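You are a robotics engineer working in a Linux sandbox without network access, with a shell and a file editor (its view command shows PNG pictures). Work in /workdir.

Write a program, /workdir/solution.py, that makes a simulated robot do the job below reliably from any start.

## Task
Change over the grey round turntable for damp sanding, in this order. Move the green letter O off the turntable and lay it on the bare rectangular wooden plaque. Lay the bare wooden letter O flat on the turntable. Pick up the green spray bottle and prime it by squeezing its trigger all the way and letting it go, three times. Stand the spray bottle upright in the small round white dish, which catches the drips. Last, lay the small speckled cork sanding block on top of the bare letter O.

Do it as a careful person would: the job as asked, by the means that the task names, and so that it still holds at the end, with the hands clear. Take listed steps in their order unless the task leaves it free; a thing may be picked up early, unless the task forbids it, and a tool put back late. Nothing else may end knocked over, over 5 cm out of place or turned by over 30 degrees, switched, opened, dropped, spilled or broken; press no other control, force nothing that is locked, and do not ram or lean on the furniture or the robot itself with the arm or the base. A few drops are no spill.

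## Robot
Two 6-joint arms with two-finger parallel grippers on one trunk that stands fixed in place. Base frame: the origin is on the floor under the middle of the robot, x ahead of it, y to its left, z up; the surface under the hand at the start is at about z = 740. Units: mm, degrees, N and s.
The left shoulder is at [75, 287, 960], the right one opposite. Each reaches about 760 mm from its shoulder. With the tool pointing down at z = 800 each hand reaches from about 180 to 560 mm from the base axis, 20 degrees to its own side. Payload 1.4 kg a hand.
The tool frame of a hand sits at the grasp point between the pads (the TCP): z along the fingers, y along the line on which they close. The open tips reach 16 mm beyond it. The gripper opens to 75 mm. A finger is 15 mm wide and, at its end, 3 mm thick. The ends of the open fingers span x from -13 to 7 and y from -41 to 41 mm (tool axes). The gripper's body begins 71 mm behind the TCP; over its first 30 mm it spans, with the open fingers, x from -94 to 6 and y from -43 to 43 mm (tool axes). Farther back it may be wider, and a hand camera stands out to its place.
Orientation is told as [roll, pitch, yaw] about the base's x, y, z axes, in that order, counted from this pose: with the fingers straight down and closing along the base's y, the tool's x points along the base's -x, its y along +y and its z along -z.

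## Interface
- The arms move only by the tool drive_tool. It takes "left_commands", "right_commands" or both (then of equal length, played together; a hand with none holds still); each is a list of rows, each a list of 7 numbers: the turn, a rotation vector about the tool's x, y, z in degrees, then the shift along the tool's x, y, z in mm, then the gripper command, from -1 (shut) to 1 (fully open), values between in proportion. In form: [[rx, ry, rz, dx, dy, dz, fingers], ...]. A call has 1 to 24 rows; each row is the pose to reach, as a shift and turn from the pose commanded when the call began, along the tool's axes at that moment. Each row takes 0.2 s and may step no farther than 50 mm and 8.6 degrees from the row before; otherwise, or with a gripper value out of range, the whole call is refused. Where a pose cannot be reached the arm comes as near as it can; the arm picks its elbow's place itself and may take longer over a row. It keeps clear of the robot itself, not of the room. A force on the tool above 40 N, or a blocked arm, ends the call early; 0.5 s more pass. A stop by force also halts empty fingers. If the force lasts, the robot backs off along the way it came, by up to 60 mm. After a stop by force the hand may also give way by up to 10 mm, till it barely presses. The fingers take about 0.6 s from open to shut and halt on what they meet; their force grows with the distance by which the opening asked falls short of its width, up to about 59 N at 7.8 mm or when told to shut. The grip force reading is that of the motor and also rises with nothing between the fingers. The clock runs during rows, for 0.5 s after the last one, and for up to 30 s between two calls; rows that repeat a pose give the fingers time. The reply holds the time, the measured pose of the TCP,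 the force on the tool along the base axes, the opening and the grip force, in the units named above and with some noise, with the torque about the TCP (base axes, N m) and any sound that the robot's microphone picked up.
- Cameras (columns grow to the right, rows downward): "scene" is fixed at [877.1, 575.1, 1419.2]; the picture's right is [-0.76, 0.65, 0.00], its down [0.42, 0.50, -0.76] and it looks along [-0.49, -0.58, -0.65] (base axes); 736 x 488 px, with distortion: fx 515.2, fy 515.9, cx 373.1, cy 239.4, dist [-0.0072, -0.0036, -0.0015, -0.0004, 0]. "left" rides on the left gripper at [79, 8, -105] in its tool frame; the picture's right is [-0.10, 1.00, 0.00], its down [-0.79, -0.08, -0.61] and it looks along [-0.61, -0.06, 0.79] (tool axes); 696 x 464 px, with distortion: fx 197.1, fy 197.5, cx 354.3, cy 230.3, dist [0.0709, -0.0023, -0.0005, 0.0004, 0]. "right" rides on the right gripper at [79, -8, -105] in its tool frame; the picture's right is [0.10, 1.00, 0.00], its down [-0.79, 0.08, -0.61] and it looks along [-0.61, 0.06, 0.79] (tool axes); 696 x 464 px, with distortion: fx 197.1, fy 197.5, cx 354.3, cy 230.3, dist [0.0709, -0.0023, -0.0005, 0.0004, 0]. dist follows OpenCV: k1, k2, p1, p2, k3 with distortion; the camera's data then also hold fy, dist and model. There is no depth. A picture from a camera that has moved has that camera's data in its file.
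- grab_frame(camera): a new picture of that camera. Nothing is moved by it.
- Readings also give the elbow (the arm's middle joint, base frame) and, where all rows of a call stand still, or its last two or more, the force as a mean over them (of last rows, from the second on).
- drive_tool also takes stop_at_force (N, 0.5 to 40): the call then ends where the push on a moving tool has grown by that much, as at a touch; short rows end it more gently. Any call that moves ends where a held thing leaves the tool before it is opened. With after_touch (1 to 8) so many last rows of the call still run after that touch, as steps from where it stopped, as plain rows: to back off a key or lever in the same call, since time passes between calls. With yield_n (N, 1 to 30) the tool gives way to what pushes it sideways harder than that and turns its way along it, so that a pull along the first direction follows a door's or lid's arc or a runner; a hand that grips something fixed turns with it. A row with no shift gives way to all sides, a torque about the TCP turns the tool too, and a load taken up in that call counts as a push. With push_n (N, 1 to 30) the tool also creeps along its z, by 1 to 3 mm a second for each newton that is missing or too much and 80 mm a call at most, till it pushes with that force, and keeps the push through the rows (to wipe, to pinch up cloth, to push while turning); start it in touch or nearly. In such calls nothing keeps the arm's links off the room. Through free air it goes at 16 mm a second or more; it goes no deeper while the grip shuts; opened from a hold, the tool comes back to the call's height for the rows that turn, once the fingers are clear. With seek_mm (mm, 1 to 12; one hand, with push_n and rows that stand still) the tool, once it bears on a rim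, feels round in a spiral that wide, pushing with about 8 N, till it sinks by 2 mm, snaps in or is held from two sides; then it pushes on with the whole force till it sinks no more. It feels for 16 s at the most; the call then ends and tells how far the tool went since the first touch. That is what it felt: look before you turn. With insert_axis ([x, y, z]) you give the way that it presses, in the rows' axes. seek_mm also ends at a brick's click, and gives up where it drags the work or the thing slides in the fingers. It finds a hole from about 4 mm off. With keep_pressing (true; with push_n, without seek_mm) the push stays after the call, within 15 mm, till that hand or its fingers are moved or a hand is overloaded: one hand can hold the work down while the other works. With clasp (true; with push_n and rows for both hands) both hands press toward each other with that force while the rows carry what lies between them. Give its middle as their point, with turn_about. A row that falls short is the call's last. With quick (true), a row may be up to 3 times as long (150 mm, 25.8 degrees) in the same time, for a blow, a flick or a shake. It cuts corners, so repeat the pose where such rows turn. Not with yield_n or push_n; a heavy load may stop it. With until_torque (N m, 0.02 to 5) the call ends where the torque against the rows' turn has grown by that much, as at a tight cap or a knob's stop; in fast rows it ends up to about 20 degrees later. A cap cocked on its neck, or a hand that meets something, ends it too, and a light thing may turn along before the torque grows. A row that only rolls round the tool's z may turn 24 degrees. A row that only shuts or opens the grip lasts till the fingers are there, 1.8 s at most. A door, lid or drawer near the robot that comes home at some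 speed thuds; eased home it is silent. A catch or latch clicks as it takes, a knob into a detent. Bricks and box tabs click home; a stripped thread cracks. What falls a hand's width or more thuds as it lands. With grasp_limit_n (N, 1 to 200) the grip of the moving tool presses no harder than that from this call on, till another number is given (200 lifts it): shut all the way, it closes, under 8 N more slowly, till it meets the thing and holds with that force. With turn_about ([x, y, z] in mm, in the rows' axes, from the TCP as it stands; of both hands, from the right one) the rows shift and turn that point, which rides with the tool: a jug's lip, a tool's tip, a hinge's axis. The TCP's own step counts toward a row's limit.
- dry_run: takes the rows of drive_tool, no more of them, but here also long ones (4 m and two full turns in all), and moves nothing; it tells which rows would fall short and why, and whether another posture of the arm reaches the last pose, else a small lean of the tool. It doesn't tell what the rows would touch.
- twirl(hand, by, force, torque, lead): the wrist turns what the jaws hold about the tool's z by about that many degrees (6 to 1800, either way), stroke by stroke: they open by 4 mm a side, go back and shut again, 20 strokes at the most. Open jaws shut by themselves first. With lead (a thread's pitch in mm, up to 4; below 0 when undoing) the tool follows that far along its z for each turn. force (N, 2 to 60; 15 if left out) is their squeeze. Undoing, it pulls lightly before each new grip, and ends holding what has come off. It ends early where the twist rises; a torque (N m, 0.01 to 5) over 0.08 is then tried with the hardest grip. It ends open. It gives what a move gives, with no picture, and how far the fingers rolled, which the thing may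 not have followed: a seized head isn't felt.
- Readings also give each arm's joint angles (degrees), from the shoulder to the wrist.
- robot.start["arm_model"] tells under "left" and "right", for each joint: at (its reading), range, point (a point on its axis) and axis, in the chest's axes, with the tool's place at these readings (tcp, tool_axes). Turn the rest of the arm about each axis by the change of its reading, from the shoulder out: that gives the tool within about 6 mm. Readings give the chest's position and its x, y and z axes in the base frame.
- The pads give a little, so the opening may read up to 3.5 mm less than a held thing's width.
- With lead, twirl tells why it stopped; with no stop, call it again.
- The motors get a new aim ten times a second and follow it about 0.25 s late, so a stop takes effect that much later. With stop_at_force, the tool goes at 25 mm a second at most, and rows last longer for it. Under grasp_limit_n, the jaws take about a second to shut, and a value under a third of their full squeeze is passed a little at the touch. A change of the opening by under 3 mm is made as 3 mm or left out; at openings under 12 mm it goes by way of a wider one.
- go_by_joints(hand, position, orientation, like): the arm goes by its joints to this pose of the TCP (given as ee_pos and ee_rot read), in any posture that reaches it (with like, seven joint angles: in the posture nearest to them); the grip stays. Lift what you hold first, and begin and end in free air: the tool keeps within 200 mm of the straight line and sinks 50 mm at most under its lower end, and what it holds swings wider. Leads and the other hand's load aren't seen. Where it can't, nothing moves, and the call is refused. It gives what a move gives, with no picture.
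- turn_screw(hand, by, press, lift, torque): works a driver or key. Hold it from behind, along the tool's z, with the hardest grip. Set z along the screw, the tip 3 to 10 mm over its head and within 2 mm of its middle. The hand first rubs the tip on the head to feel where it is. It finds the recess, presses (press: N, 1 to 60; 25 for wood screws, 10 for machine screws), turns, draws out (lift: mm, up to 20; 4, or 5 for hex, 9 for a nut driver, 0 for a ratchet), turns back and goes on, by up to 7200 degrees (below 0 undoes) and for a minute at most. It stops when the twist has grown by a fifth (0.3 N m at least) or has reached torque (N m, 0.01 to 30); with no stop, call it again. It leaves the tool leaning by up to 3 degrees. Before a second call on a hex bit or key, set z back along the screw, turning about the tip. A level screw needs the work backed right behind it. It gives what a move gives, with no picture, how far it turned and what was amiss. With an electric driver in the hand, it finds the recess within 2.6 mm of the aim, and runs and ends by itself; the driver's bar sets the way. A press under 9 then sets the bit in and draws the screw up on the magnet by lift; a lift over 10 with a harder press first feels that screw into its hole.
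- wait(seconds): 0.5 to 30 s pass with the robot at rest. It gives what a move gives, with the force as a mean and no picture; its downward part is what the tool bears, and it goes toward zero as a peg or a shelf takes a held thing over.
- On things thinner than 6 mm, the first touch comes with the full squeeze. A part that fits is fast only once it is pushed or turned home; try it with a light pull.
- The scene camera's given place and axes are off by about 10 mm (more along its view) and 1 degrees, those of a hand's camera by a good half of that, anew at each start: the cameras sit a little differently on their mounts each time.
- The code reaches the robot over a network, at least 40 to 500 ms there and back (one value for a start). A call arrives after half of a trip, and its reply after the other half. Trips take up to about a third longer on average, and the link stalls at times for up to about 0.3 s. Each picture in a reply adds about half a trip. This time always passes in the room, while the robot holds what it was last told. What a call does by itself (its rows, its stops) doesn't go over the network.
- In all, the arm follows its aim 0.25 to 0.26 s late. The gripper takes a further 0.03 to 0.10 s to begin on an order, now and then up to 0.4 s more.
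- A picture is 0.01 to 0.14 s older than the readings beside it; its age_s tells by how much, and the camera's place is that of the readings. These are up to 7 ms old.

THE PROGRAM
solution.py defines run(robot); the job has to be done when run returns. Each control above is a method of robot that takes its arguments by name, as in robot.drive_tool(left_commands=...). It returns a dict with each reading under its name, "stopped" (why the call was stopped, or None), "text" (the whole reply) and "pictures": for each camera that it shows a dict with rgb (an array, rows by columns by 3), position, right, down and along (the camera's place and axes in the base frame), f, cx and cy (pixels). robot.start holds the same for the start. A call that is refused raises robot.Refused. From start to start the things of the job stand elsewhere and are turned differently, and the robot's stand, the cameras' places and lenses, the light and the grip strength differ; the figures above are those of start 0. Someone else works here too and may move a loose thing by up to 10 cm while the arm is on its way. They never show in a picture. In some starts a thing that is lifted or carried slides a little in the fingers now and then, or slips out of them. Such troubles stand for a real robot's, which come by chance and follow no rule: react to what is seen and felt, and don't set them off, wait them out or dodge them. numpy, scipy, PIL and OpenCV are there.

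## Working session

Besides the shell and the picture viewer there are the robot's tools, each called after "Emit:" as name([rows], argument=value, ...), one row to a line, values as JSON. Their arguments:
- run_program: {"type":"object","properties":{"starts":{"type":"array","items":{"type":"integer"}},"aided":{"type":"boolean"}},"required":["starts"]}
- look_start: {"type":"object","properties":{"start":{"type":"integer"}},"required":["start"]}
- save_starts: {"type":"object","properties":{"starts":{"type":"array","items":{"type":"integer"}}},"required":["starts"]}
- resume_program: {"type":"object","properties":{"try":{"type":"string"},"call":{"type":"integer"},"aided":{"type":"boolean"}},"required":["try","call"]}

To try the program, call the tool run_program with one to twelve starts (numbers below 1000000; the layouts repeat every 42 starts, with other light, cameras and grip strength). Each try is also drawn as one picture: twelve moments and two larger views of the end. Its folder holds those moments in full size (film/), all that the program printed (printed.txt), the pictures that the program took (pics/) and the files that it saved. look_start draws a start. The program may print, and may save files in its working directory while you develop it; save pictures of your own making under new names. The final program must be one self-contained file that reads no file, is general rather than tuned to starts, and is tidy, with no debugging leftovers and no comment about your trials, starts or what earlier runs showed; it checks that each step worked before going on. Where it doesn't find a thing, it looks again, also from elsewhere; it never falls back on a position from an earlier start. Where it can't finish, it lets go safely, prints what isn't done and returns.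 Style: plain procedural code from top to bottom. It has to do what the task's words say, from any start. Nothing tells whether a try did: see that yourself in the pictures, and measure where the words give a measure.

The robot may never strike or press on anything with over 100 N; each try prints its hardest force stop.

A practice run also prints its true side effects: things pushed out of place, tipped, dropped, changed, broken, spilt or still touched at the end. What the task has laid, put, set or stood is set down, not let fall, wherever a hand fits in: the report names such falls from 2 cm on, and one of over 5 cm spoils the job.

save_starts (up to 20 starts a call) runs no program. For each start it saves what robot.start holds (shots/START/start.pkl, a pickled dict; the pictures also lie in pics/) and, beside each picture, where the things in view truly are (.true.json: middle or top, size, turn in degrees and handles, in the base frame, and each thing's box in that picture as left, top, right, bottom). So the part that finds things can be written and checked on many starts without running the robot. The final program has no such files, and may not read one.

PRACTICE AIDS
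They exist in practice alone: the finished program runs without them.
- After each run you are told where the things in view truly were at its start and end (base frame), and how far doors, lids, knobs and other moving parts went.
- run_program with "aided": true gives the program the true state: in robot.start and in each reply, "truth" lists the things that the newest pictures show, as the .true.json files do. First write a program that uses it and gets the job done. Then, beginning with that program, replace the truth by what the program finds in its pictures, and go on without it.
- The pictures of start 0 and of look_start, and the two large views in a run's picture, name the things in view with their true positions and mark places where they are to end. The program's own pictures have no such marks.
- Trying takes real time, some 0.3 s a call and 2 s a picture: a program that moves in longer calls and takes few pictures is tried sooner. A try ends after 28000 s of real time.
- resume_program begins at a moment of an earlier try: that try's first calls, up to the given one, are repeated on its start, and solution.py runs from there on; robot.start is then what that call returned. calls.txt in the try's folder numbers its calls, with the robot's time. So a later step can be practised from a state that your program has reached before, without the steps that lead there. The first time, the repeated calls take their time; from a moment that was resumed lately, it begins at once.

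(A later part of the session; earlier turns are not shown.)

```bash
cd /workdir; wc -l src/*.py; cat src/a_geometry.py
```

```text
  264 src/a_geometry.py
  123 src/b_belief.py
  370 src/c_vision.py
  255 src/d_plan.py
  341 src/e_motion.py
  277 src/f_job.py
 1630 total
"""Changes the turntable over for damp sanding.

The shapes of the things are fitted to the edges in the pictures. One Kalman filter holds their
places together with the errors of the cameras and of the arms' readings. Every grasp, set-down and
path is chosen by reach and clearance, and every step is checked by touch and by sight.
Lengths are in mm, angles in degrees, poses are 4 x 4 matrices in the base frame.
"""
import re

import cv2
import numpy as np
from numpy.linalg import inv, norm
from scipy.spatial.transform import Rotation

TABLE = 740.0
SIDE = {"left": 1.0, "right": -1.0}
OTHER = {"left": "right", "right": "left"}
UP = np.array([0.0, 0.0, 1.0])
DOWN = np.diag([-1.0, 1.0, -1.0])


# ---------------------------------------------------------------- poses

def pose(position, rotation=np.eye(3)):
    position = np.asarray(position, float)
    T = np.zeros(np.broadcast_shapes(position.shape[:-1], rotation.shape[:-2]) + (4, 4))
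    T[..., :3, :3], T[..., :3, 3], T[..., 3, 3] = rotation, position, 1
    return T


def turn(axes, angles):
    return Rotation.from_euler(axes, angles, degrees=True).as_matrix()


def twist(x):
    """The pose of a shift and a rotation vector."""
    return pose(x[..., :3], Rotation.from_rotvec(x[..., 3:], degrees=True).as_matrix())


def untwist(T):
    return np.concatenate([T[..., :3, 3], Rotation.from_matrix(T[..., :3, :3]).as_rotvec(degrees=True)], -1)


def apply(T, points):
    return points @ np.swapaxes(T[..., :3, :3], -1, -2) + T[..., None, :3, 3]


def apart(A, B):
    """Distance and angle between two poses."""
    x = untwist(inv(A) @ B)
    return norm(x[..., :3], axis=-1), norm(x[..., 3:], axis=-1)


def raised(T, height):
    return pose(height * UP) @ T


def pointing(position, heading, tilt, roll=0):
    """A tool pose whose fingers lean from straight down towards a heading."""
    return pose(position, turn("ZY", np.stack(np.broadcast_arrays(heading, -tilt), -1)) @ DOWN @ turn("z", roll))


def level(T, height):
    """A pose stood upright at a height, with its heading kept."""
    return pose([*T[:2, 3], height], turn("z", np.degrees(np.arctan2(T[1, 0], T[0, 0]))))


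def unit(vectors):
    return vectors / norm(vectors, axis=-1, keepdims=True)


def ramp(value, zero, one):
    return np.clip((value - zero) / (one - zero), 0, 1)


# ---------------------------------------------------------------- shapes
# A shape is a list of parts. A part is a stack of rounded rectangles, each given as
# (z, x from, x to, y from, y to, corner radius), with a colour and perhaps a hole through it.

def slab(bottom, top, half_x, half_y, radius):
    return [(z, -half_x, half_x, -half_y, half_y, radius) for z in (bottom, top)]


def turned(profile, x=0):
    return [(z, x - r, x + r, -r, r, r) for z, r in profile]


def skin(rows, step):
    """Rings of points on the side of a stack, with their normals."""
    z = np.linspace(rows[0, 0], rows[-1, 0], max(2, int((rows[-1, 0] - rows[0, 0]) / step) + 1))
    x0, x1, y0, y1, r = (np.interp(z, rows[:, 0], rows[:, k])[:, None] for k in range(1, 6))
    half = (x1 - x0) / 2 - r, (y1 - y0) / 2 - r
    corners = np.array([(1, 1), (-1, 1), (-1, -1), (1, -1), (1, 1)])
    ring = []
    for k in range(4):
        ring += [(*corners[k], k + t) for t in np.linspace(0, 1, 2 + int(1.57 * r.max() / step))]
        ring += [(*(corners[k] * (1 - t) + corners[k + 1] * t), k + 1)
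                 for t in np.linspace(0, 1, 1 + int(2 * half[k % 2].max() / step))[1:-1]]
    u, v, quarter = np.array(ring).T
    cos, sin = np.cos(quarter * np.pi / 2), np.sin(quarter * np.pi / 2)
    x, y = (x0 + x1) / 2 + u * half[0] + r * cos, (y0 + y1) / 2 + v * half[1] + r * sin
    normals = np.stack(np.broadcast_arrays(cos, sin, -np.gradient(x * cos + y * sin, z, axis=0)), -1)
    return np.stack(np.broadcast_arrays(x, y, z[:, None]), -1), unit(normals)


def part(rows, colour=None, hole=None, step=4):
    rows = np.array(rows, float)
    hole = None if hole is None else np.array(hole, float)
    skins = [skin(rows, step)] if colour else []
    if hole is not None:
        points, normals = skin(hole, step)
        skins.append((points, -normals))
    return {"rows": rows, "hole": hole, "colour": colour, "skins": skins,
            "low": rows[:, [1, 3, 0]].min(0), "high": rows[:, [2, 4, 0]].max(0)}


def side_distance(rows, points):
    x0, x1, y0, y1, r = (np.interp(points[..., 2], rows[:, 0], rows[:, k]) for k in range(1, 6))
    a = np.abs(points[..., 0] - (x0 + x1) / 2) - (x1 - x0) / 2 + r
    b = np.abs(points[..., 1] - (y0 + y1) / 2) - (y1 - y0) / 2 + r
    return corner_distance(a, b) - r


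def corner_distance(a, b):
    return np.hypot(np.maximum(a, 0), np.maximum(b, 0)) + np.minimum(np.maximum(a, b), 0)


def part_distance(piece, points):
    """How far points lie outside a part; negative inside it."""
    side = side_distance(piece["rows"], points)
    if piece["hole"] is not None:
        side = np.maximum(side, -side_distance(piece["hole"], points))
    return corner_distance(side, np.maximum(piece["low"][2] - points[..., 2], points[..., 2] - piece["high"][2]))


def distance(solids, points, most=60.0):
    """The distance of points from the nearest of some (shape, pose) pairs, up to a limit."""
    flat = points.reshape(-1, 3)
    x, y, z = np.ascontiguousarray(flat.T)
    nearest = np.full(len(flat), most)
    for shape, T in solids:
        for piece in SHAPES[shape]:
            middle = apply(T, (piece["low"] + piece["high"])[None] / 2)[0]
            half = np.abs(T[:3, :3]) @ (piece["high"] - piece["low"]) / 2 + most
            near = np.flatnonzero(np.abs(z - middle[2]) < half[2])
            near = near[np.abs(y[near] - middle[1]) < half[1]]
            near = near[np.abs(x[near] - middle[0]) < half[0]]
            local = (flat[near] - T[:3, 3]) @ T[:3, :3]
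            nearest[near] = np.minimum(nearest[near], part_distance(piece, local))
    return nearest.reshape(points.shape[:-1])


def hidden(solids, points, eye):
    """Which points cannot be seen from an eye."""
    blocked = np.zeros(len(points), bool)
    for shape, T in solids:
        start = (points - T[:3, 3]) @ T[:3, :3]
        ray = (eye - points) @ T[:3, :3] + 1e-6
        length = norm(ray, axis=1)
        for piece in SHAPES[shape]:
            a, b = (piece["low"] - start) / ray, (piece["high"] - start) / ray
            enter = np.maximum(np.minimum(a, b).max(1), 1.5 / length)
            leave = np.minimum(np.maximum(a, b).min(1), 1)
            k = np.flatnonzero((enter < leave) & ~blocked)
            t = np.linspace(enter[k], leave[k], 16)[1:-1, :, None]
            blocked[k] = part_distance(piece, start[k] + t * ray[k]).min(0) < -0.4
    return blocked


def cloud(shape, step):
    """Points spread over a shape's sides."""
    points = np.concatenate([skin(piece["rows"], step)[0].reshape(-1, 3) for piece in SHAPES[shape]])
    return points[np.unique(np.round(points / step * 1.5), axis=0, return_index=True)[1]]


def letter(colour):
    return [part(slab(0, 31, 55, 75, 45.5), colour, hole=slab(0, 31, 19, 39.5, 18))]


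FINGER = [(z, x, 6, inner, outer, 0.1) for z, x, inner, outer in
          [(-63, -83, 4, 24), (-52, -70, 4, 24), (-43, -60, 3.8, 20), (-28, -44, 2.2, 13.7), (-14, -30, 1.1, 7.8),
           (-2, -20.3, 0.5, 5.6), (8, -10.5, 0.1, 3.9), (14, 2.7, 0.1, 2.1)]]
MIRRORED = [(z, x0, x1, -y1, -y0, r) for z, x0, x1, y0, y1, r in FINGER]
SHAPES = {
    "turntable": [part(turned([(49, 110), (58, 110)]), "bright"), part(turned([(0, 76), (49, 76)]))],
    "green O": letter("mint"),
    "bottle": [
        part([(z, -a, a, -b, b, r) for z, a, b, r in
              [(0, 37, 22, 18), (5, 40.5, 25.5, 22), (74, 40.5, 25.5, 22), (82, 38.5, 24.5, 21), (100, 30, 21, 19),
               (130, 14.5, 13.5, 13.5), (138, 12.7, 12.7, 12.7), (161, 12.7, 12.7, 12.7)]], "green"),
        part(turned([(161, 15.7), (181, 15.7)]), "orange"),
        part(turned([(181, 10), (192, 10)]), "orange"),
        part([(181, 30, 39, -13, 13, 3), (191, 15, 38, -13, 13, 3), (193, -10, 37.5, -13, 13, 3),
              (203, -45, 35.5, -13, 13, 3), (212, -45, 33, -13, 13, 3), (221, -45, 25, -13, 13, 3),
              (224, -45, -20, -12, 12, 3)], "white"),
        part([(205, -58, -45, -8, 8, 1), (221, -58, -45, -8, 8, 1)], "orange"),
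        part([(154, -45, -39, -5, 5, 1), (175, -47.3, -39.5, -5.5, 5.5, 1), (200, -40, -31, -5.5, 5.5, 1)], "orange")],
    "bare O": letter("tan"),
    "dish": [part(turned([(0, 34), (8, 40), (18, 43), (24, 50), (27, 52)]), "white")],
    "plaque": [part(slab(0, 18, 85, 55, 18), "tan")],
    "block": [part(slab(0, 30, 55, 31, 4), "cork")],
    "finger": [part(FINGER[:3]), part(FINGER[2:], "dark", step=2)],
    "thumb": [part(MIRRORED[:3]), part(MIRRORED[2:], "dark", step=2)],
    "palm": [part([(z, -95, 6, -46, 46, 2) for z in (-102, -63)]), part(turned([(-200, 29), (-102, 29)], -44))],
    "camera": [part([(z, -20, 80, -8, 8, 2) for z in (-135, -119)]),
               part([(-141, 84, 88, -19, 19, 1), (-127, 73, 104, -19, 19, 1), (-110, 89, 93, -19, 19, 1)])],
    "upper arm": [part(turned([(-35, 40), (295, 40)]))],
    "forearm": [part(turned([(-30, 45), (280, 45)]))],
    "wrist": [part(turned([(-20, 45), (105, 45)]))],
    "shoulder": [part(turned([(-100, 50), (0, 50)]))],
    "stand": [part([(z, -80, 160, -430, 430, 1) for z in (800, 860)]), part(turned([(860, 30), (1500, 30)], -20)),
              part(turned([(0, 70), (800, 70)]))],
}
THINGS = ["turntable", "green O", "bottle", "bare O", "dish", "plaque", "block"]
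FINGERS = ["finger", "thumb"]
TOPS = {"turntable": 58, "green O": 31, "bare O": 31, "dish": 10, "plaque": 18, "block": 30}


# ---------------------------------------------------------------- the arms

UPPER_ARM, FOREARM, FOREARM_BEND = 264.0, np.hypot(60, 245), np.arctan2(60, 245)
JOINT_LOW = np.array([-148.0, -88, 16, -88, 2, -118])
JOINT_HIGH = np.array([173.0, 118, 175, 88, 178, 118])


def arm_axes(heading):
    """The level directions along and across an arm that is swung to a heading (radians)."""
    cos, sin = np.cos(heading), np.sin(heading)
    return np.stack([cos, sin, 0 * cos], -1), np.stack([-sin, cos, 0 * cos], -1)


def forward(hand, angles):
    """The tool pose, and the points of shoulder, elbow and both wrist joints."""
    q = np.radians(np.moveaxis(angles, -1, 0))[..., None]
    side = SIDE[hand]
    along, across = arm_axes(-side * q[0, ..., 0])
    pitch = q[1] + q[2] + q[3]
    upper, fore, link, normal = (np.sin(a) * along + np.cos(a) * UP for a in
                                 (q[1], q[1] + q[2] - FOREARM_BEND, pitch, pitch + np.pi / 2))
    joints = np.cumsum([[60, 300 * side, 960] + 20 * along, UPPER_ARM * upper, FOREARM * fore, 74 * link], 0)
    z = np.sin(q[4]) * link - side * np.cos(q[4]) * across
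    x = np.cos(q[5]) * normal - side * np.sin(q[5]) * np.cross(z, normal)
    return pose(joints[3] + 166.3 * z + 44 * x, np.stack([x, np.cross(z, x), z], -1)), np.moveaxis(joints, 0, -2)


def backward(hand, T):
    """The joint angles for a tool pose, and how many mm the arm could stretch farther."""
    side = SIDE[hand]
    x, z = T[..., :3, 0], T[..., :3, 2]
    wrist = T[..., :3, 3] - 166.3 * z - 44 * x - [60, 300 * side, 960]
    heading = np.arctan2(wrist[..., 1], wrist[..., 0])
    along, across = arm_axes(heading)
    pitch = (np.arctan2((z * along).sum(-1), z[..., 2]) + np.pi / 2) % (2 * np.pi) - np.pi / 2
    normal = np.cos(pitch)[..., None] * along - np.sin(pitch)[..., None] * UP
    yaw = np.arccos(np.clip(-side * (z * across).sum(-1), -1, 1))
    roll = np.arctan2(-side * (x * np.cross(z, normal)).sum(-1), (x * normal).sum(-1))
    out = np.hypot(wrist[..., 0], wrist[..., 1]) - 20 - 74 * np.sin(pitch)
    high = wrist[..., 2] - 74 * np.cos(pitch)
    span = np.hypot(out, high)
    bend = np.arccos(np.clip((span ** 2 - UPPER_ARM ** 2 - FOREARM ** 2) / (2 * UPPER_ARM * FOREARM), -1, 1))
    shoulder = np.arctan2(out, high) - np.arctan2(FOREARM * np.sin(bend), UPPER_ARM + FOREARM * np.cos(bend))
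    elbow = bend + FOREARM_BEND
    angles = np.stack([-side * heading, shoulder, elbow, pitch - shoulder - elbow, yaw, roll], -1)
    return np.degrees(angles), UPPER_ARM + FOREARM - span
```

```bash
cd /workdir; cat src/b_belief.py
```

```text
# ---------------------------------------------------------------- what is believed
# The filter's state: the twist of the scene camera; for each arm the offsets of its six joints,
# the shift of its base and the twist of its camera; and a twist for each thing.

SLOT = {"scene": slice(0, 6), "left": slice(6, 21), "right": slice(21, 36)}
SLOT.update({name: slice(36 + 6 * k, 42 + 6 * k) for k, name in enumerate(THINGS)})
STATES = 36 + 6 * len(THINGS)
SCENE_DOUBT = [8, 8, 15, 0.9, 0.9, 0.9]
ARM_DOUBT = [0.4, 0.4, 0.7, 3.5, 1.2, 2, 6, 4, 3, 4, 4, 6, 0.5, 0.5, 0.5]
ARM_DRIFT = [0.03, 0.05, 0.05, 0.15, 0.1, 0.15, 0.3, 0.3, 0.3, 0, 0, 0, 0, 0, 0]
RESTING = [10, 10, 0.5, 0.3, 0.3, 8]
NEWLY_FOUND = [30, 30, 0.5, 0.3, 0.3, 20]
REST_DRIFT = [0.4, 0.4, 0, 0, 0, 0.3]
GRIPPED = [5, 2, 5, 3, 5, 3]
GRIP_DRIFT = [1, 0.3, 1, 0.5, 1.5, 0.5]


def first_belief():
    """Nothing found yet. A wrist that reads wrongly in pitch still has its fingertips near their reading."""
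    spread = np.diag(np.r_[SCENE_DOUBT, ARM_DOUBT, ARM_DOUBT, np.ones(STATES - 36)])
    for hand in SIDE:
        first = SLOT[hand].start
        spread[first + 6, first + 3] = 240 * np.radians(ARM_DOUBT[3])
    return {"error": np.zeros(STATES), "cov": spread @ spread.T, "place": {}, "holder": {}}


def with_thing(belief, name, place, doubt, holder=None):
    """The belief with a thing put anew: on its own, or in the tool frame of the hand that holds it."""
    cov, slot = belief["cov"].copy(), SLOT[name]
    cov[slot], cov[:, slot] = 0, 0
    cov[slot, slot] = np.diag(np.square(doubt))
    return {"error": belief["error"], "cov": cov, "place": {**belief["place"], name: place},
            "holder": {**belief["holder"], name: holder}}


def without(belief, name):
    return {**belief, **{key: {k: v for k, v in belief[key].items() if k != name} for key in ("place", "holder")}}


def nudged(belief, step):
    """The belief moved by one step of the state, or by many side by side."""
    places = {}
    for name, T in belief["place"].items():
        pivot = np.zeros(3) if belief["holder"][name] else T[:3, 3]
        places[name] = pose(pivot) @ twist(step[..., SLOT[name]]) @ pose(-pivot) @ T
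    return {**belief, "error": belief["error"] + step, "place": places}


def true_arm(belief, hand, angles):
    """Where the tool and the joints truly are at these joint readings."""
    error = belief["error"][..., SLOT[hand]]
    T, joints = forward(hand, angles + error[..., :6])
    return pose(error[..., 6:9]) @ T, joints + error[..., None, 6:9]


def readings_for(belief, hand, T):
    """The joint readings that put the tool truly at a pose, and the margin to the arm's limits."""
    error = belief["error"][SLOT[hand]]
    angles, stretch = backward(hand, pose(-error[6:9]) @ T)
    angles = angles - error[:6]
    return angles, np.minimum(stretch, np.minimum(angles - JOINT_LOW, JOINT_HIGH - angles).min(-1))


def tool_pose(moment, hand, belief=None):
    """Where a tool is in the world as it is now, or as it was when a picture was taken."""
    return true_arm(belief or moment["belief"], hand, moment["angles"][hand])[0]


def thing_pose(moment, name, belief=None):
    belief = belief or moment["belief"]
    holder = belief["holder"][name]
    return tool_pose(moment, holder, belief) @ belief["place"][name] if holder else belief["place"][name]


def camera_pose(view, belief):
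    camera = view["camera"]
    mount = twist(belief["error"][..., SLOT[camera]][..., -6:])
    if camera == "scene":
        return view["pose"] @ mount
    return tool_pose(view, camera, belief) @ view["mount"] @ mount


def held(world, hand):
    return next((name for name, holder in world["belief"]["holder"].items() if holder == hand), None)


def finger_solids(T, width):
    return [("finger", T @ pose([0, width / 2, 0])), ("thumb", T @ pose([0, -width / 2, 0]))]


def arm_solids(belief, hand, angles, width):
    """One arm as (shape, pose) pairs, its camera last."""
    T, joints = true_arm(belief, hand, angles)
    solids = [("shoulder", pose(joints[0]))]
    for shape, a, b in zip(("upper arm", "forearm", "wrist"), joints, joints[1:]):
        solids.append((shape, pose(a, Rotation.align_vectors(b - a, UP)[0].as_matrix())))
    return solids + finger_solids(T, width) + [("palm", T), ("camera", T)]


def all_solids(view, belief):
    """Everything known that can stand in a camera's way."""
    solids = [("stand", np.eye(4))] + [(name, thing_pose(view, name, belief)) for name in belief["place"]]
    for hand in SIDE:
        arm = arm_solids(belief, hand, view["angles"][hand], view["width"][hand])
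        solids += arm[:-1] if hand == view["camera"] else arm
    return solids


def ground(belief, name, points):
    """The height at which a thing would rest with its middle over each point."""
    height = np.full(points.shape[:-1], TABLE)
    for other in CARRIERS.get(name, ()):
        if other in belief["place"] and not belief["holder"][other]:
            T = belief["place"][other]
            over = side_distance(SHAPES[other][0]["rows"][-1:], apply(inv(T), points)) < 0
            height = np.where(over, np.maximum(height, T[2, 3] + TOPS[other]), height)
    return height


CARRIERS = {"green O": ["turntable", "plaque"], "bare O": ["turntable"], "bottle": ["dish"],
            "block": ["turntable", "bare O"]}
```

```bash
cd /workdir; cat src/c_vision.py
```

```text
# ---------------------------------------------------------------- pictures

def colour_maps(image):
    """How well each pixel suits each of the colours that the shapes name, from 0 to 1."""
    hue, rich, value = cv2.split(cv2.cvtColor(image, cv2.COLOR_RGB2HSV))
    glare = ramp(value, 0.8, 0.95)
    warm = ramp(hue, 14, 20) * ramp(hue - 14 * glare, 56, 48)
    tan = warm * ramp(rich, 0.15, 0.25) * ramp(value, 0.15, 0.27)
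    light = image.mean(2)
    speckle = cv2.blur(np.abs(light - cv2.medianBlur(light, 5)) / (light + 0.1), (5, 5))
    maps = {"tan": tan, "cork": tan * (0.2 + 0.8 * ramp(speckle, 0.006, 0.012)),
            "orange": warm * ramp(rich, 0.45, 0.6) * ramp(value, 0.2, 0.3),
            "mint": ramp(hue, 105, 125) * ramp(hue, 190, 175) * ramp(rich, 0.1, 0.2) * ramp(value, 0.14, 0.25),
            "green": ramp(hue, 90, 105) * ramp(hue, 160, 150) * ramp(rich, 0.3, 0.45) * ramp(value, 0.08, 0.14)}
    maps = {colour: np.maximum(suits, 0.4 * glare * ramp(rich, 0.45, 0.3)) for colour, suits in maps.items()}
    return {**maps, "white": ramp(rich, 0.3, 0.2) * ramp(value, 0.3, 0.6), "bright": ramp(value, 0.22, 0.45),
            "dark": ramp(value, 0.55, 0.4) * ramp(rich * value, 0.12, 0.07)}


def picture_pose(picture):
    axes = np.array([picture["right"], picture["down"], picture["along"]], float).T
    return pose(picture["position"], Rotation.from_matrix(axes).as_matrix())


def prepare(world, camera, picture):
    """A view: a picture with its colour maps, its lens and the arms' readings at its time."""
    image = cv2.GaussianBlur(np.float32(picture["rgb"]) / 255, (0, 0), 0.6)
    T, mount = picture_pose(picture), world["mount"].get(camera)
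    if camera in SIDE:
        world["angles"][camera] = backward(camera, T @ inv(mount))[0]
    return {"camera": camera, "image": image, "colours": colour_maps(image), "pose": T, "mount": mount,
            "angles": dict(world["angles"]), "width": dict(world["width"]),
            "focal": np.array([picture["f"], picture.get("fy", picture["f"])]),
            "centre": np.array([picture["cx"], picture["cy"]]), "lens": picture.get("dist", np.zeros(5))}


def project(view, points):
    """The pixels of points given in the camera's frame."""
    x, y = (np.clip(points[..., k] / np.maximum(points[..., 2], 1), -3, 3) for k in (0, 1))
    k1, k2, p1, p2, k3 = view["lens"]
    r = x * x + y * y
    gain = 1 + r * (k1 + r * (k2 + r * k3))
    bent = [x * gain + 2 * p1 * x * y + p2 * (r + 2 * x * x), y * gain + p1 * (r + 2 * y * y) + 2 * p2 * x * y]
    return np.stack(bent, -1) * view["focal"] + view["centre"]


def in_frame(view, pixels):
    return ((pixels > 3) & (pixels < np.array(view["image"].shape[1::-1]) - 4)).all(-1)


def sample(image, pixels):
    return cv2.remap(image, np.float32(pixels), None, cv2.INTER_LINEAR, borderMode=cv2.BORDER_REPLICATE)


def sample_colours(view, colours, pixels):
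    """For each row of pixels, how well they suit that row's colour."""
    values = np.zeros(pixels.shape[:2], np.float32)
    for colour in set(colours):
        values[colours == colour] = sample(view["colours"][colour], pixels[colours == colour])
    return values


def outline(shape, eye):
    """The edges that a shape shows to an eye: points, outward normals, whether it is a crease, colour."""
    found = []
    for piece in SHAPES[shape]:
        for points, normals in piece["skins"]:
            facing = (normals * (eye - points)).sum(-1)
            both = np.concatenate([points, normals, facing[..., None]], -1)
            for a, b in ((both, np.roll(both, 1, 1)), (both[:-1], both[1:])):
                flips = a[..., 6] * b[..., 6] < 0
                a, b = a[flips], b[flips]
                rim = a + (b - a) * a[:, 6:] / (a[:, 6:] - b[:, 6:])
                found.append((rim[:, :3], rim[:, 3:6], np.zeros(len(rim), bool), np.full(len(rim), piece["colour"])))
            for ring, up in ((0, -1), (-1, 1)):
                lid, side = up * (eye[2] - points[ring, :, 2]), facing[ring]
                crease, shown = (lid > 0) & (side > 0), (lid > 0) | (side > 0)
                out = np.abs(lid)[:, None] * normals[ring] + np.outer(np.where(crease, -side, abs(side)), up * UP)
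                found.append((points[ring][shown], out[shown], crease[shown], np.full(shown.sum(), piece["colour"])))
    points, normals, crease, colour = (np.concatenate(column) for column in zip(*found))
    return points, unit(normals), crease, colour


def expected_edges(belief, view, names):
    """The visible edges of some shapes in a picture, and how their pixels change with the state."""
    nearby = nudged(belief, np.vstack([np.zeros(STATES), 0.01 * np.eye(STATES)]))
    cameras = camera_pose(view, nearby)
    poses = {name: thing_pose(view, name, nearby) for name in names if name in belief["place"]}
    if view["camera"] in SIDE:
        fingers = finger_solids(tool_pose(view, view["camera"], nearby), view["width"][view["camera"]])
        poses.update({name: T for name, T in fingers if name in names})
    solids = all_solids(view, belief)
    columns = []
    for name, T in poses.items():
        seen_as = inv(cameras) @ T
        points, normals, crease, colour = outline(name, inv(seen_as[0])[:3, 3])
        keep = in_frame(view, project(view, apply(seen_as[0], points))) & ~(crease & (colour == "dark"))
        keep[keep] = ~hidden(solids, apply(T[0], points[keep]), cameras[0, :3, 3])
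        if keep.sum() < 15:
            continue
        spots = apply(seen_as, points[keep])
        pixels = project(view, spots)
        away = norm(spots[0], axis=1)
        along = project(view, spots[0] + np.cross(spots[0] / away[:, None], normals[keep] @ seen_as[0, :3, :3].T))
        across = (along - pixels[0])[:, ::-1] * [1, -1]
        scale = norm(across, axis=1) + 1e-9
        columns.append((np.full(keep.sum(), name), pixels[0], across / scale[:, None], crease[keep], colour[keep],
                        np.moveaxis(pixels[1:] - pixels[0], 0, -1) / 0.01, view["focal"][0] / spots[0, :, 2],
                        np.full(keep.sum(), keep.mean())))
    keys = "name", "pixel", "normal", "crease", "colour", "slope", "scale", "share"
    return dict(zip(keys, map(np.concatenate, zip(*columns))))


def match_edges(view, edges, pixels, reach):
    """Along each edge's normal, the offset of the best edge in the picture and how good that is."""
    steps = np.arange(-np.ceil(reach) - 3.5, np.ceil(reach) + 3.6, 0.5)
    line = pixels[:, None] + steps[:, None] * edges["normal"][:, None]
    shades, suits = sample(view["image"], line), sample_colours(view, edges["colour"], line)
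    jump = norm(shades[:, 7:-5] - shades[:, 5:-7], axis=-1)
    contrast = jump / (jump + 0.02 + 0.03 * norm(shades[:, 6:-6], axis=-1))
    inner = (suits[:, :-12] + suits[:, 2:-10] + suits[:, 3:-9]) / 3
    outer = (suits[:, 12:] + suits[:, 10:-2] + suits[:, 9:-3]) / 3
    quality = contrast * (0.15 + 0.85 * inner) * np.where(edges["crease"][:, None], 0.6 * outer, 1 - 0.5 * outer)
    quality = quality[:, 1:-1] * (jump[:, 1:-1] >= jump[:, 2:]) * (jump[:, 1:-1] >= jump[:, :-2])
    steps, rows = steps[7:-7], np.arange(len(pixels))
    best = (quality * np.exp(-0.5 * (steps / reach) ** 2)).argmax(1)
    a, b, c = (jump[rows, best + k] for k in range(3))
    return steps[best] + 0.5 * np.clip(0.5 * (a - c) / np.minimum(a - 2 * b + c, -1e-6), -0.5, 0.5), quality[rows, best]


def rim_score(view, colours, inner, outer):
    """For many tries side by side, how well pixels just inside and outside an outline suit it."""
    jump = norm(sample(view["image"], inner) - sample(view["image"], outer), axis=-1)
    inside, outside = sample_colours(view, colours, inner), sample_colours(view, colours, outer)
    return (jump / (jump + 0.12) * (0.1 + 0.9 * inside) * (1 - 0.6 * outside) * in_frame(view, inner)).mean(0)


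def rough_step(view, edges, cov):
    """Where the belief is vague, a step of the state that brings the outlines onto their colours."""
    rng = np.random.default_rng(0)
    rim = np.flatnonzero(~edges["crease"])
    rim = rim[::1 + len(rim) // 400]
    root = np.linalg.cholesky(cov + 1e-9 * np.eye(STATES))
    _, size, ways = np.linalg.svd(edges["slope"][rim].reshape(-1, STATES) @ root, full_matrices=False)
    ways = root @ ways[size > 1.5 * np.sqrt(len(rim))].T
    if not ways.size:
        return np.zeros(STATES)
    moves = edges["slope"][rim] @ ways
    middle, spread = np.zeros(ways.shape[1]), np.full(ways.shape[1], 1.4)
    for gap in (8, 6, 4, 3, 2.5):
        tries = middle + spread * rng.standard_normal((400, len(middle)))
        pixels = edges["pixel"][rim, None] + np.swapaxes(moves @ tries.T, 1, 2)
        aside = gap * edges["normal"][rim, None]
        score = rim_score(view, edges["colour"][rim], pixels - aside, pixels + aside) - 0.002 * (tries ** 2).sum(1)
        best = tries[np.argsort(-score)[:20]]
        middle, spread = best.mean(0), 1.2 * best.std(0)
    return ways @ middle


def fit(belief, view, names, rough=True):
    """The belief updated by the edges of some shapes, and for each the quality and the visible share."""
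    known = inv(belief["cov"])
    step, information, marks = np.zeros(STATES), known, {}
    for reaches in ((), (8, 5, 4), (3, 2, 2))[not rough:]:
        edges = expected_edges(nudged(belief, step), view, names)
        if not edges:
            return belief, {}
        if not reaches:
            step = rough_step(view, edges, belief["cov"])
            continue
        slope = np.einsum("nk,nks->ns", edges["normal"], edges["slope"])
        _, owner, counts = np.unique(edges["name"], return_inverse=True, return_counts=True)
        trust = 20 / np.maximum(counts, 80)[owner] / (0.3 ** 2 + (0.6 * edges["scale"]) ** 2)
        slack = np.maximum(1, 0.8 * edges["scale"])
        origin = step
        for reach in reaches:
            offset, quality = match_edges(view, edges, edges["pixel"] + edges["slope"] @ (step - origin), reach + 1)
            wanted = offset + slope @ step
            for _ in range(3):
                miss = (wanted - slope @ step) / slack
                weight = trust * quality / (1 + (miss / (0.35 * reach)) ** 2)
                information = known + slope.T @ (weight[:, None] * slope)
                step = np.linalg.solve(information, slope.T @ (weight * wanted))
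        agrees = quality * ramp(np.abs(wanted - slope @ step) / slack, 1.6, 0.6)
        for name in set(edges["name"]):
            own = edges["name"] == name
            marks[name] = agrees[own].sum() / np.where(edges["crease"][own], 0.6, 1).sum(), edges["share"][own][0]
    return {**nudged(belief, step), "cov": inv(information)}, marks


# ---------------------------------------------------------------- finding things

CELL, TILE = 5.0, 12
FIELD = pose([-120, -840, 0])[:3, 3] + CELL * np.moveaxis(np.mgrid[:18 * TILE, :28 * TILE, :1][..., 0], 0, -1)
LYING = [pose([0, 0, 25.5], turn("x", side)) @ pose([0, 0, -90]) for side in (90, -90)]
RESTS = {name: [pose([0, 0, 0], turn("z", heading)) for heading in headings] for name, headings in
         {"turntable": [0], "dish": [0], "bottle": range(0, 360, 30),
          **dict.fromkeys(["green O", "bare O", "plaque", "block"], range(0, 180, 12))}.items()}
FALLEN = [pose([0, 0, 0], turn("z", heading)) @ T for T in LYING for heading in range(0, 360, 12)]
SURE = {"turntable": 0.38, "green O": 0.42, "bottle": 0.33, "bare O": 0.47, "dish": 0.46, "plaque": 0.48, "block": 0.48}
COARSEST = 4.0  # mm a pixel, beyond which a picture is not searched


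def candidates(belief, view, name, rests, near):
    """The poses, tile by tile over the table, at which a thing's outline suits the picture best."""
    camera = camera_pose(view, belief)
    spots = FIELD + ground(belief, name, FIELD)[..., None] * UP
    body = SHAPES[name][0]
    middle = spots + apply(rests[0], (body["low"] + body["high"])[None] / 2)[0, 2] * UP
    pixels = project(view, apply(inv(camera), middle))
    suits = cv2.blur(sample(view["colours"][body["colour"]], pixels) * in_frame(view, pixels), (13, 13))
    others = [(other, T) for other, T in belief["place"].items() if not belief["holder"][other]]
    allowed = (suits > 0.25) & (distance(others, spots + 25 * UP) > 8)
    allowed &= norm(spots - camera[:3, 3], axis=-1) < COARSEST * view["focal"][0]
    if near is not None:
        allowed &= norm(FIELD[..., :2] - near[:2], axis=-1) < 170
    tiles = np.c_[np.argwhere(allowed) // TILE, spots[allowed][:, 2]]
    found = []
    for tile in np.unique(tiles, axis=0):
        places = spots[allowed][(tiles == tile).all(1)]
        for rest in rests:
            points, normals, crease, colour = outline(name, apply(inv(rest), camera[None, :3, 3] - places.mean(0))[0])
            rim = np.flatnonzero(~crease)
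            rim = rim[::1 + len(rim) // 80]
            inner, outer = (project(view, apply(inv(camera), apply(rest, points[rim] + side * normals[rim])[:, None] + places))
                            for side in (-4, 4))
            score = rim_score(view, colour[rim], inner, outer)
            found.append((score.max(), pose(places[score.argmax()]) @ rest))
    chosen = []
    for _, T in sorted(found, key=lambda item: -item[0])[:60]:
        if all(np.max(np.divide(apart(T, other), (15, 20))) > 1 for other in chosen):
            chosen.append(T)
    return chosen[:7]


def face_points(name):
    """Points all over the face that tells a thing: its top, or the bottle's shoulder."""
    body = SHAPES[name][0]
    if name == "bottle":
        points = body["skins"][0][0].reshape(-1, 3)
        return points[(points[:, 2] > 85) & (points[:, 2] < 135)]
    points = (FIELD[:45, :45] - FIELD[22, 22]).reshape(-1, 3) + body["high"][2] * UP
    return points[part_distance(body, points - 4.5 * UP) < -4]


FACES = {name: face_points(name) for name in THINGS}


def face_evidence(belief, view, name):
    """How much of a thing's face has its colour in a picture, from 0 to 1, and how much that says."""
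    camera = camera_pose(view, belief)
    points = apply(thing_pose(view, name, belief), FACES[name])
    pixels = project(view, apply(inv(camera), points))
    pixels = pixels[in_frame(view, pixels) & ~hidden(all_solids(view, belief), points, camera[:3, 3])][None]
    if pixels.shape[1] < 20:
        return 0.7, 0
    suits = ramp(np.mean(sample(view["colours"][SHAPES[name][0]["colour"]], pixels) > 0.35), 0.45, 0.9)
    if name == "plaque":
        shades = sample(view["image"], pixels)[0]
        usual = np.median(shades, 0)
        suits *= ramp(np.mean(norm(shades - usual, axis=1) < 0.15 * norm(usual)), 0.3, 0.85)
    coarseness = norm(camera[:3, 3] - points.mean(0)) / view["focal"][0]
    return suits, ramp(pixels.shape[1] / len(points), 0.1, 0.4) * ramp(coarseness, COARSEST, 0.7 * COARSEST)


def merit(mark, face):
    quality, share = mark
    return quality * ramp(share, 0, 0.35) * (0.3 + 0.7 * face)


def try_place(belief, view, name, T, doubt, rough=False):
    """A thing fitted to a picture from a guess: how good the fit is, and its place."""
    trial, marks = fit(with_thing(belief, name, T, doubt, belief["holder"].get(name)), view, [name], rough)
    return merit(marks.get(name, (0, 0)), face_evidence(trial, view, name)[0]), trial["place"][name]


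def search(world, belief, view, name, anywhere):
    """The best fit of a thing where it is believed to be, else around there or all over the table."""
    found = [(0, None)]
    place = belief["place"].get(name)
    if belief["holder"].get(name):
        for droop in (0, -12, 12, -25, 25):
            found.append(try_place(belief, view, name, pose([0, 0, 0], turn("y", droop)) @ place, GRIPPED, True))
            if found[-1][0] > SURE[name] + 0.1:
                break
        return max(found, key=lambda item: item[0])
    if place is not None:
        found.append(try_place(belief, view, name, place, RESTING, True))
    near = None if anywhere or place is None else place[:3, 3]
    for rests in [RESTS[name]] + [FALLEN] * (name == "bottle" and name in world["touched"]):
        if max(quality for quality, _ in found) < SURE[name] + 0.12:
            for T in candidates(without(belief, name), view, name, rests, near):
                found.append(try_place(belief, view, name, T, RESTING))
    return max(found, key=lambda item: item[0])


def drifted(world, view):
    """The belief grown less sure since the last picture."""
    belief, drift = world["belief"], np.zeros(STATES)
    for hand in SIDE:
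        moved = np.abs(view["angles"][hand] - world["last angles"][hand]).max()
        drift[SLOT[hand]] = np.multiply(ARM_DRIFT, min(1, 0.2 + moved / 25))
    for name, holder in belief["holder"].items():
        drift[SLOT[name]] = GRIP_DRIFT if holder else REST_DRIFT
    world["last angles"] = view["angles"]
    return {**belief, "cov": belief["cov"] + np.diag(drift ** 2)}


def study(world, view, wanted=(), anywhere=False):
    """Updates the belief by a picture, finds anew what has moved, and returns the things recognised.

    A thing's credit is the best merit that it has had in its place, until a picture shows that place bare.
    """
    belief = drifted(world, view)
    fitted, marks = fit(belief, view, [*belief["place"], *FINGERS])
    good = [name for name, (quality, _) in marks.items()
            if quality > (0.7 * SURE[name] if name in THINGS and not belief["holder"][name] else 0.18)]
    belief = fitted if len(good) == len(marks) else fit(belief, view, good)[0]
    seen = []
    for name in THINGS:
        face, telling = face_evidence(fitted, view, name) if name in marks else (0, 0)
        quality, credit = merit(marks.get(name, (0, 0)), face), world["credit"][name]
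        credit = max(quality, credit + telling * (1 - face) * (quality - credit))
        if name in wanted or (telling > 0.5 and quality < 0.6 * SURE[name]):
            better, place = search(world, belief, view, name, anywhere and name in wanted)
            shifted = telling > 0.5 and better and apart(place, belief["place"][name])[0] < 50
            if better > max(SURE[name], (quality if shifted else credit) + 0.08):
                holder = belief["holder"].get(name)
                belief = with_thing(belief, name, place, GRIPPED if holder else NEWLY_FOUND, holder)
                belief = fit(belief, view, [name], rough=False)[0]
                quality, credit, world["witnesses"][name] = better, better, set()
        if quality > 0.8 * SURE[name]:
            seen.append(name)
        if quality > SURE[name]:
            world["witnesses"][name].add(view["camera"])
        world["credit"][name] = credit
    world["belief"] = belief
    return seen


def bare_table(belief, view):
    """The cells of the field that a picture shows as bare table."""
    camera = camera_pose(view, belief)
    points = FIELD + (TABLE + 16) * UP
    pixels = project(view, apply(inv(camera), points))
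    free = in_frame(view, pixels) & (sample(view["colours"]["dark"], pixels) > 0.5)
    free &= norm(points - camera[:3, 3], axis=-1) < COARSEST * view["focal"][0]
    free[free] = ~hidden(all_solids(view, belief), points[free], camera[:3, 3])
    return free


def signed_gap(mask):
    """For each cell of the field, how far it lies outside a region."""
    mask = np.uint8(mask)
    return CELL * (cv2.distanceTransform(1 - mask, cv2.DIST_L2, 5) - cv2.distanceTransform(mask, cv2.DIST_L2, 5) - 0.5)


def chart_clutter(world):
    """Maps where other things may stand, and how high: low among the job's things, tall far from them."""
    clutter = ~np.any([bare_table(world["belief"], view) for view in world["views"]], 0)
    area = np.zeros(clutter.shape, np.uint8)
    places = world["belief"]["place"]
    for name, T in places.items():
        clutter &= side_distance(SHAPES[name][0]["rows"], apply(inv(T), FIELD + (T[2, 3] + 27) * UP)) > 9
    cells = np.int32([(T[:2, 3] - FIELD[0, 0, :2])[::-1] / CELL for T in places.values()])
    cv2.fillConvexPoly(area, cv2.convexHull(cells), 1)
    world["clutter gap"] = signed_gap(cv2.morphologyEx(np.uint8(clutter), cv2.MORPH_OPEN, np.ones((3, 3))))
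    world["outside"] = signed_gap(area)
```

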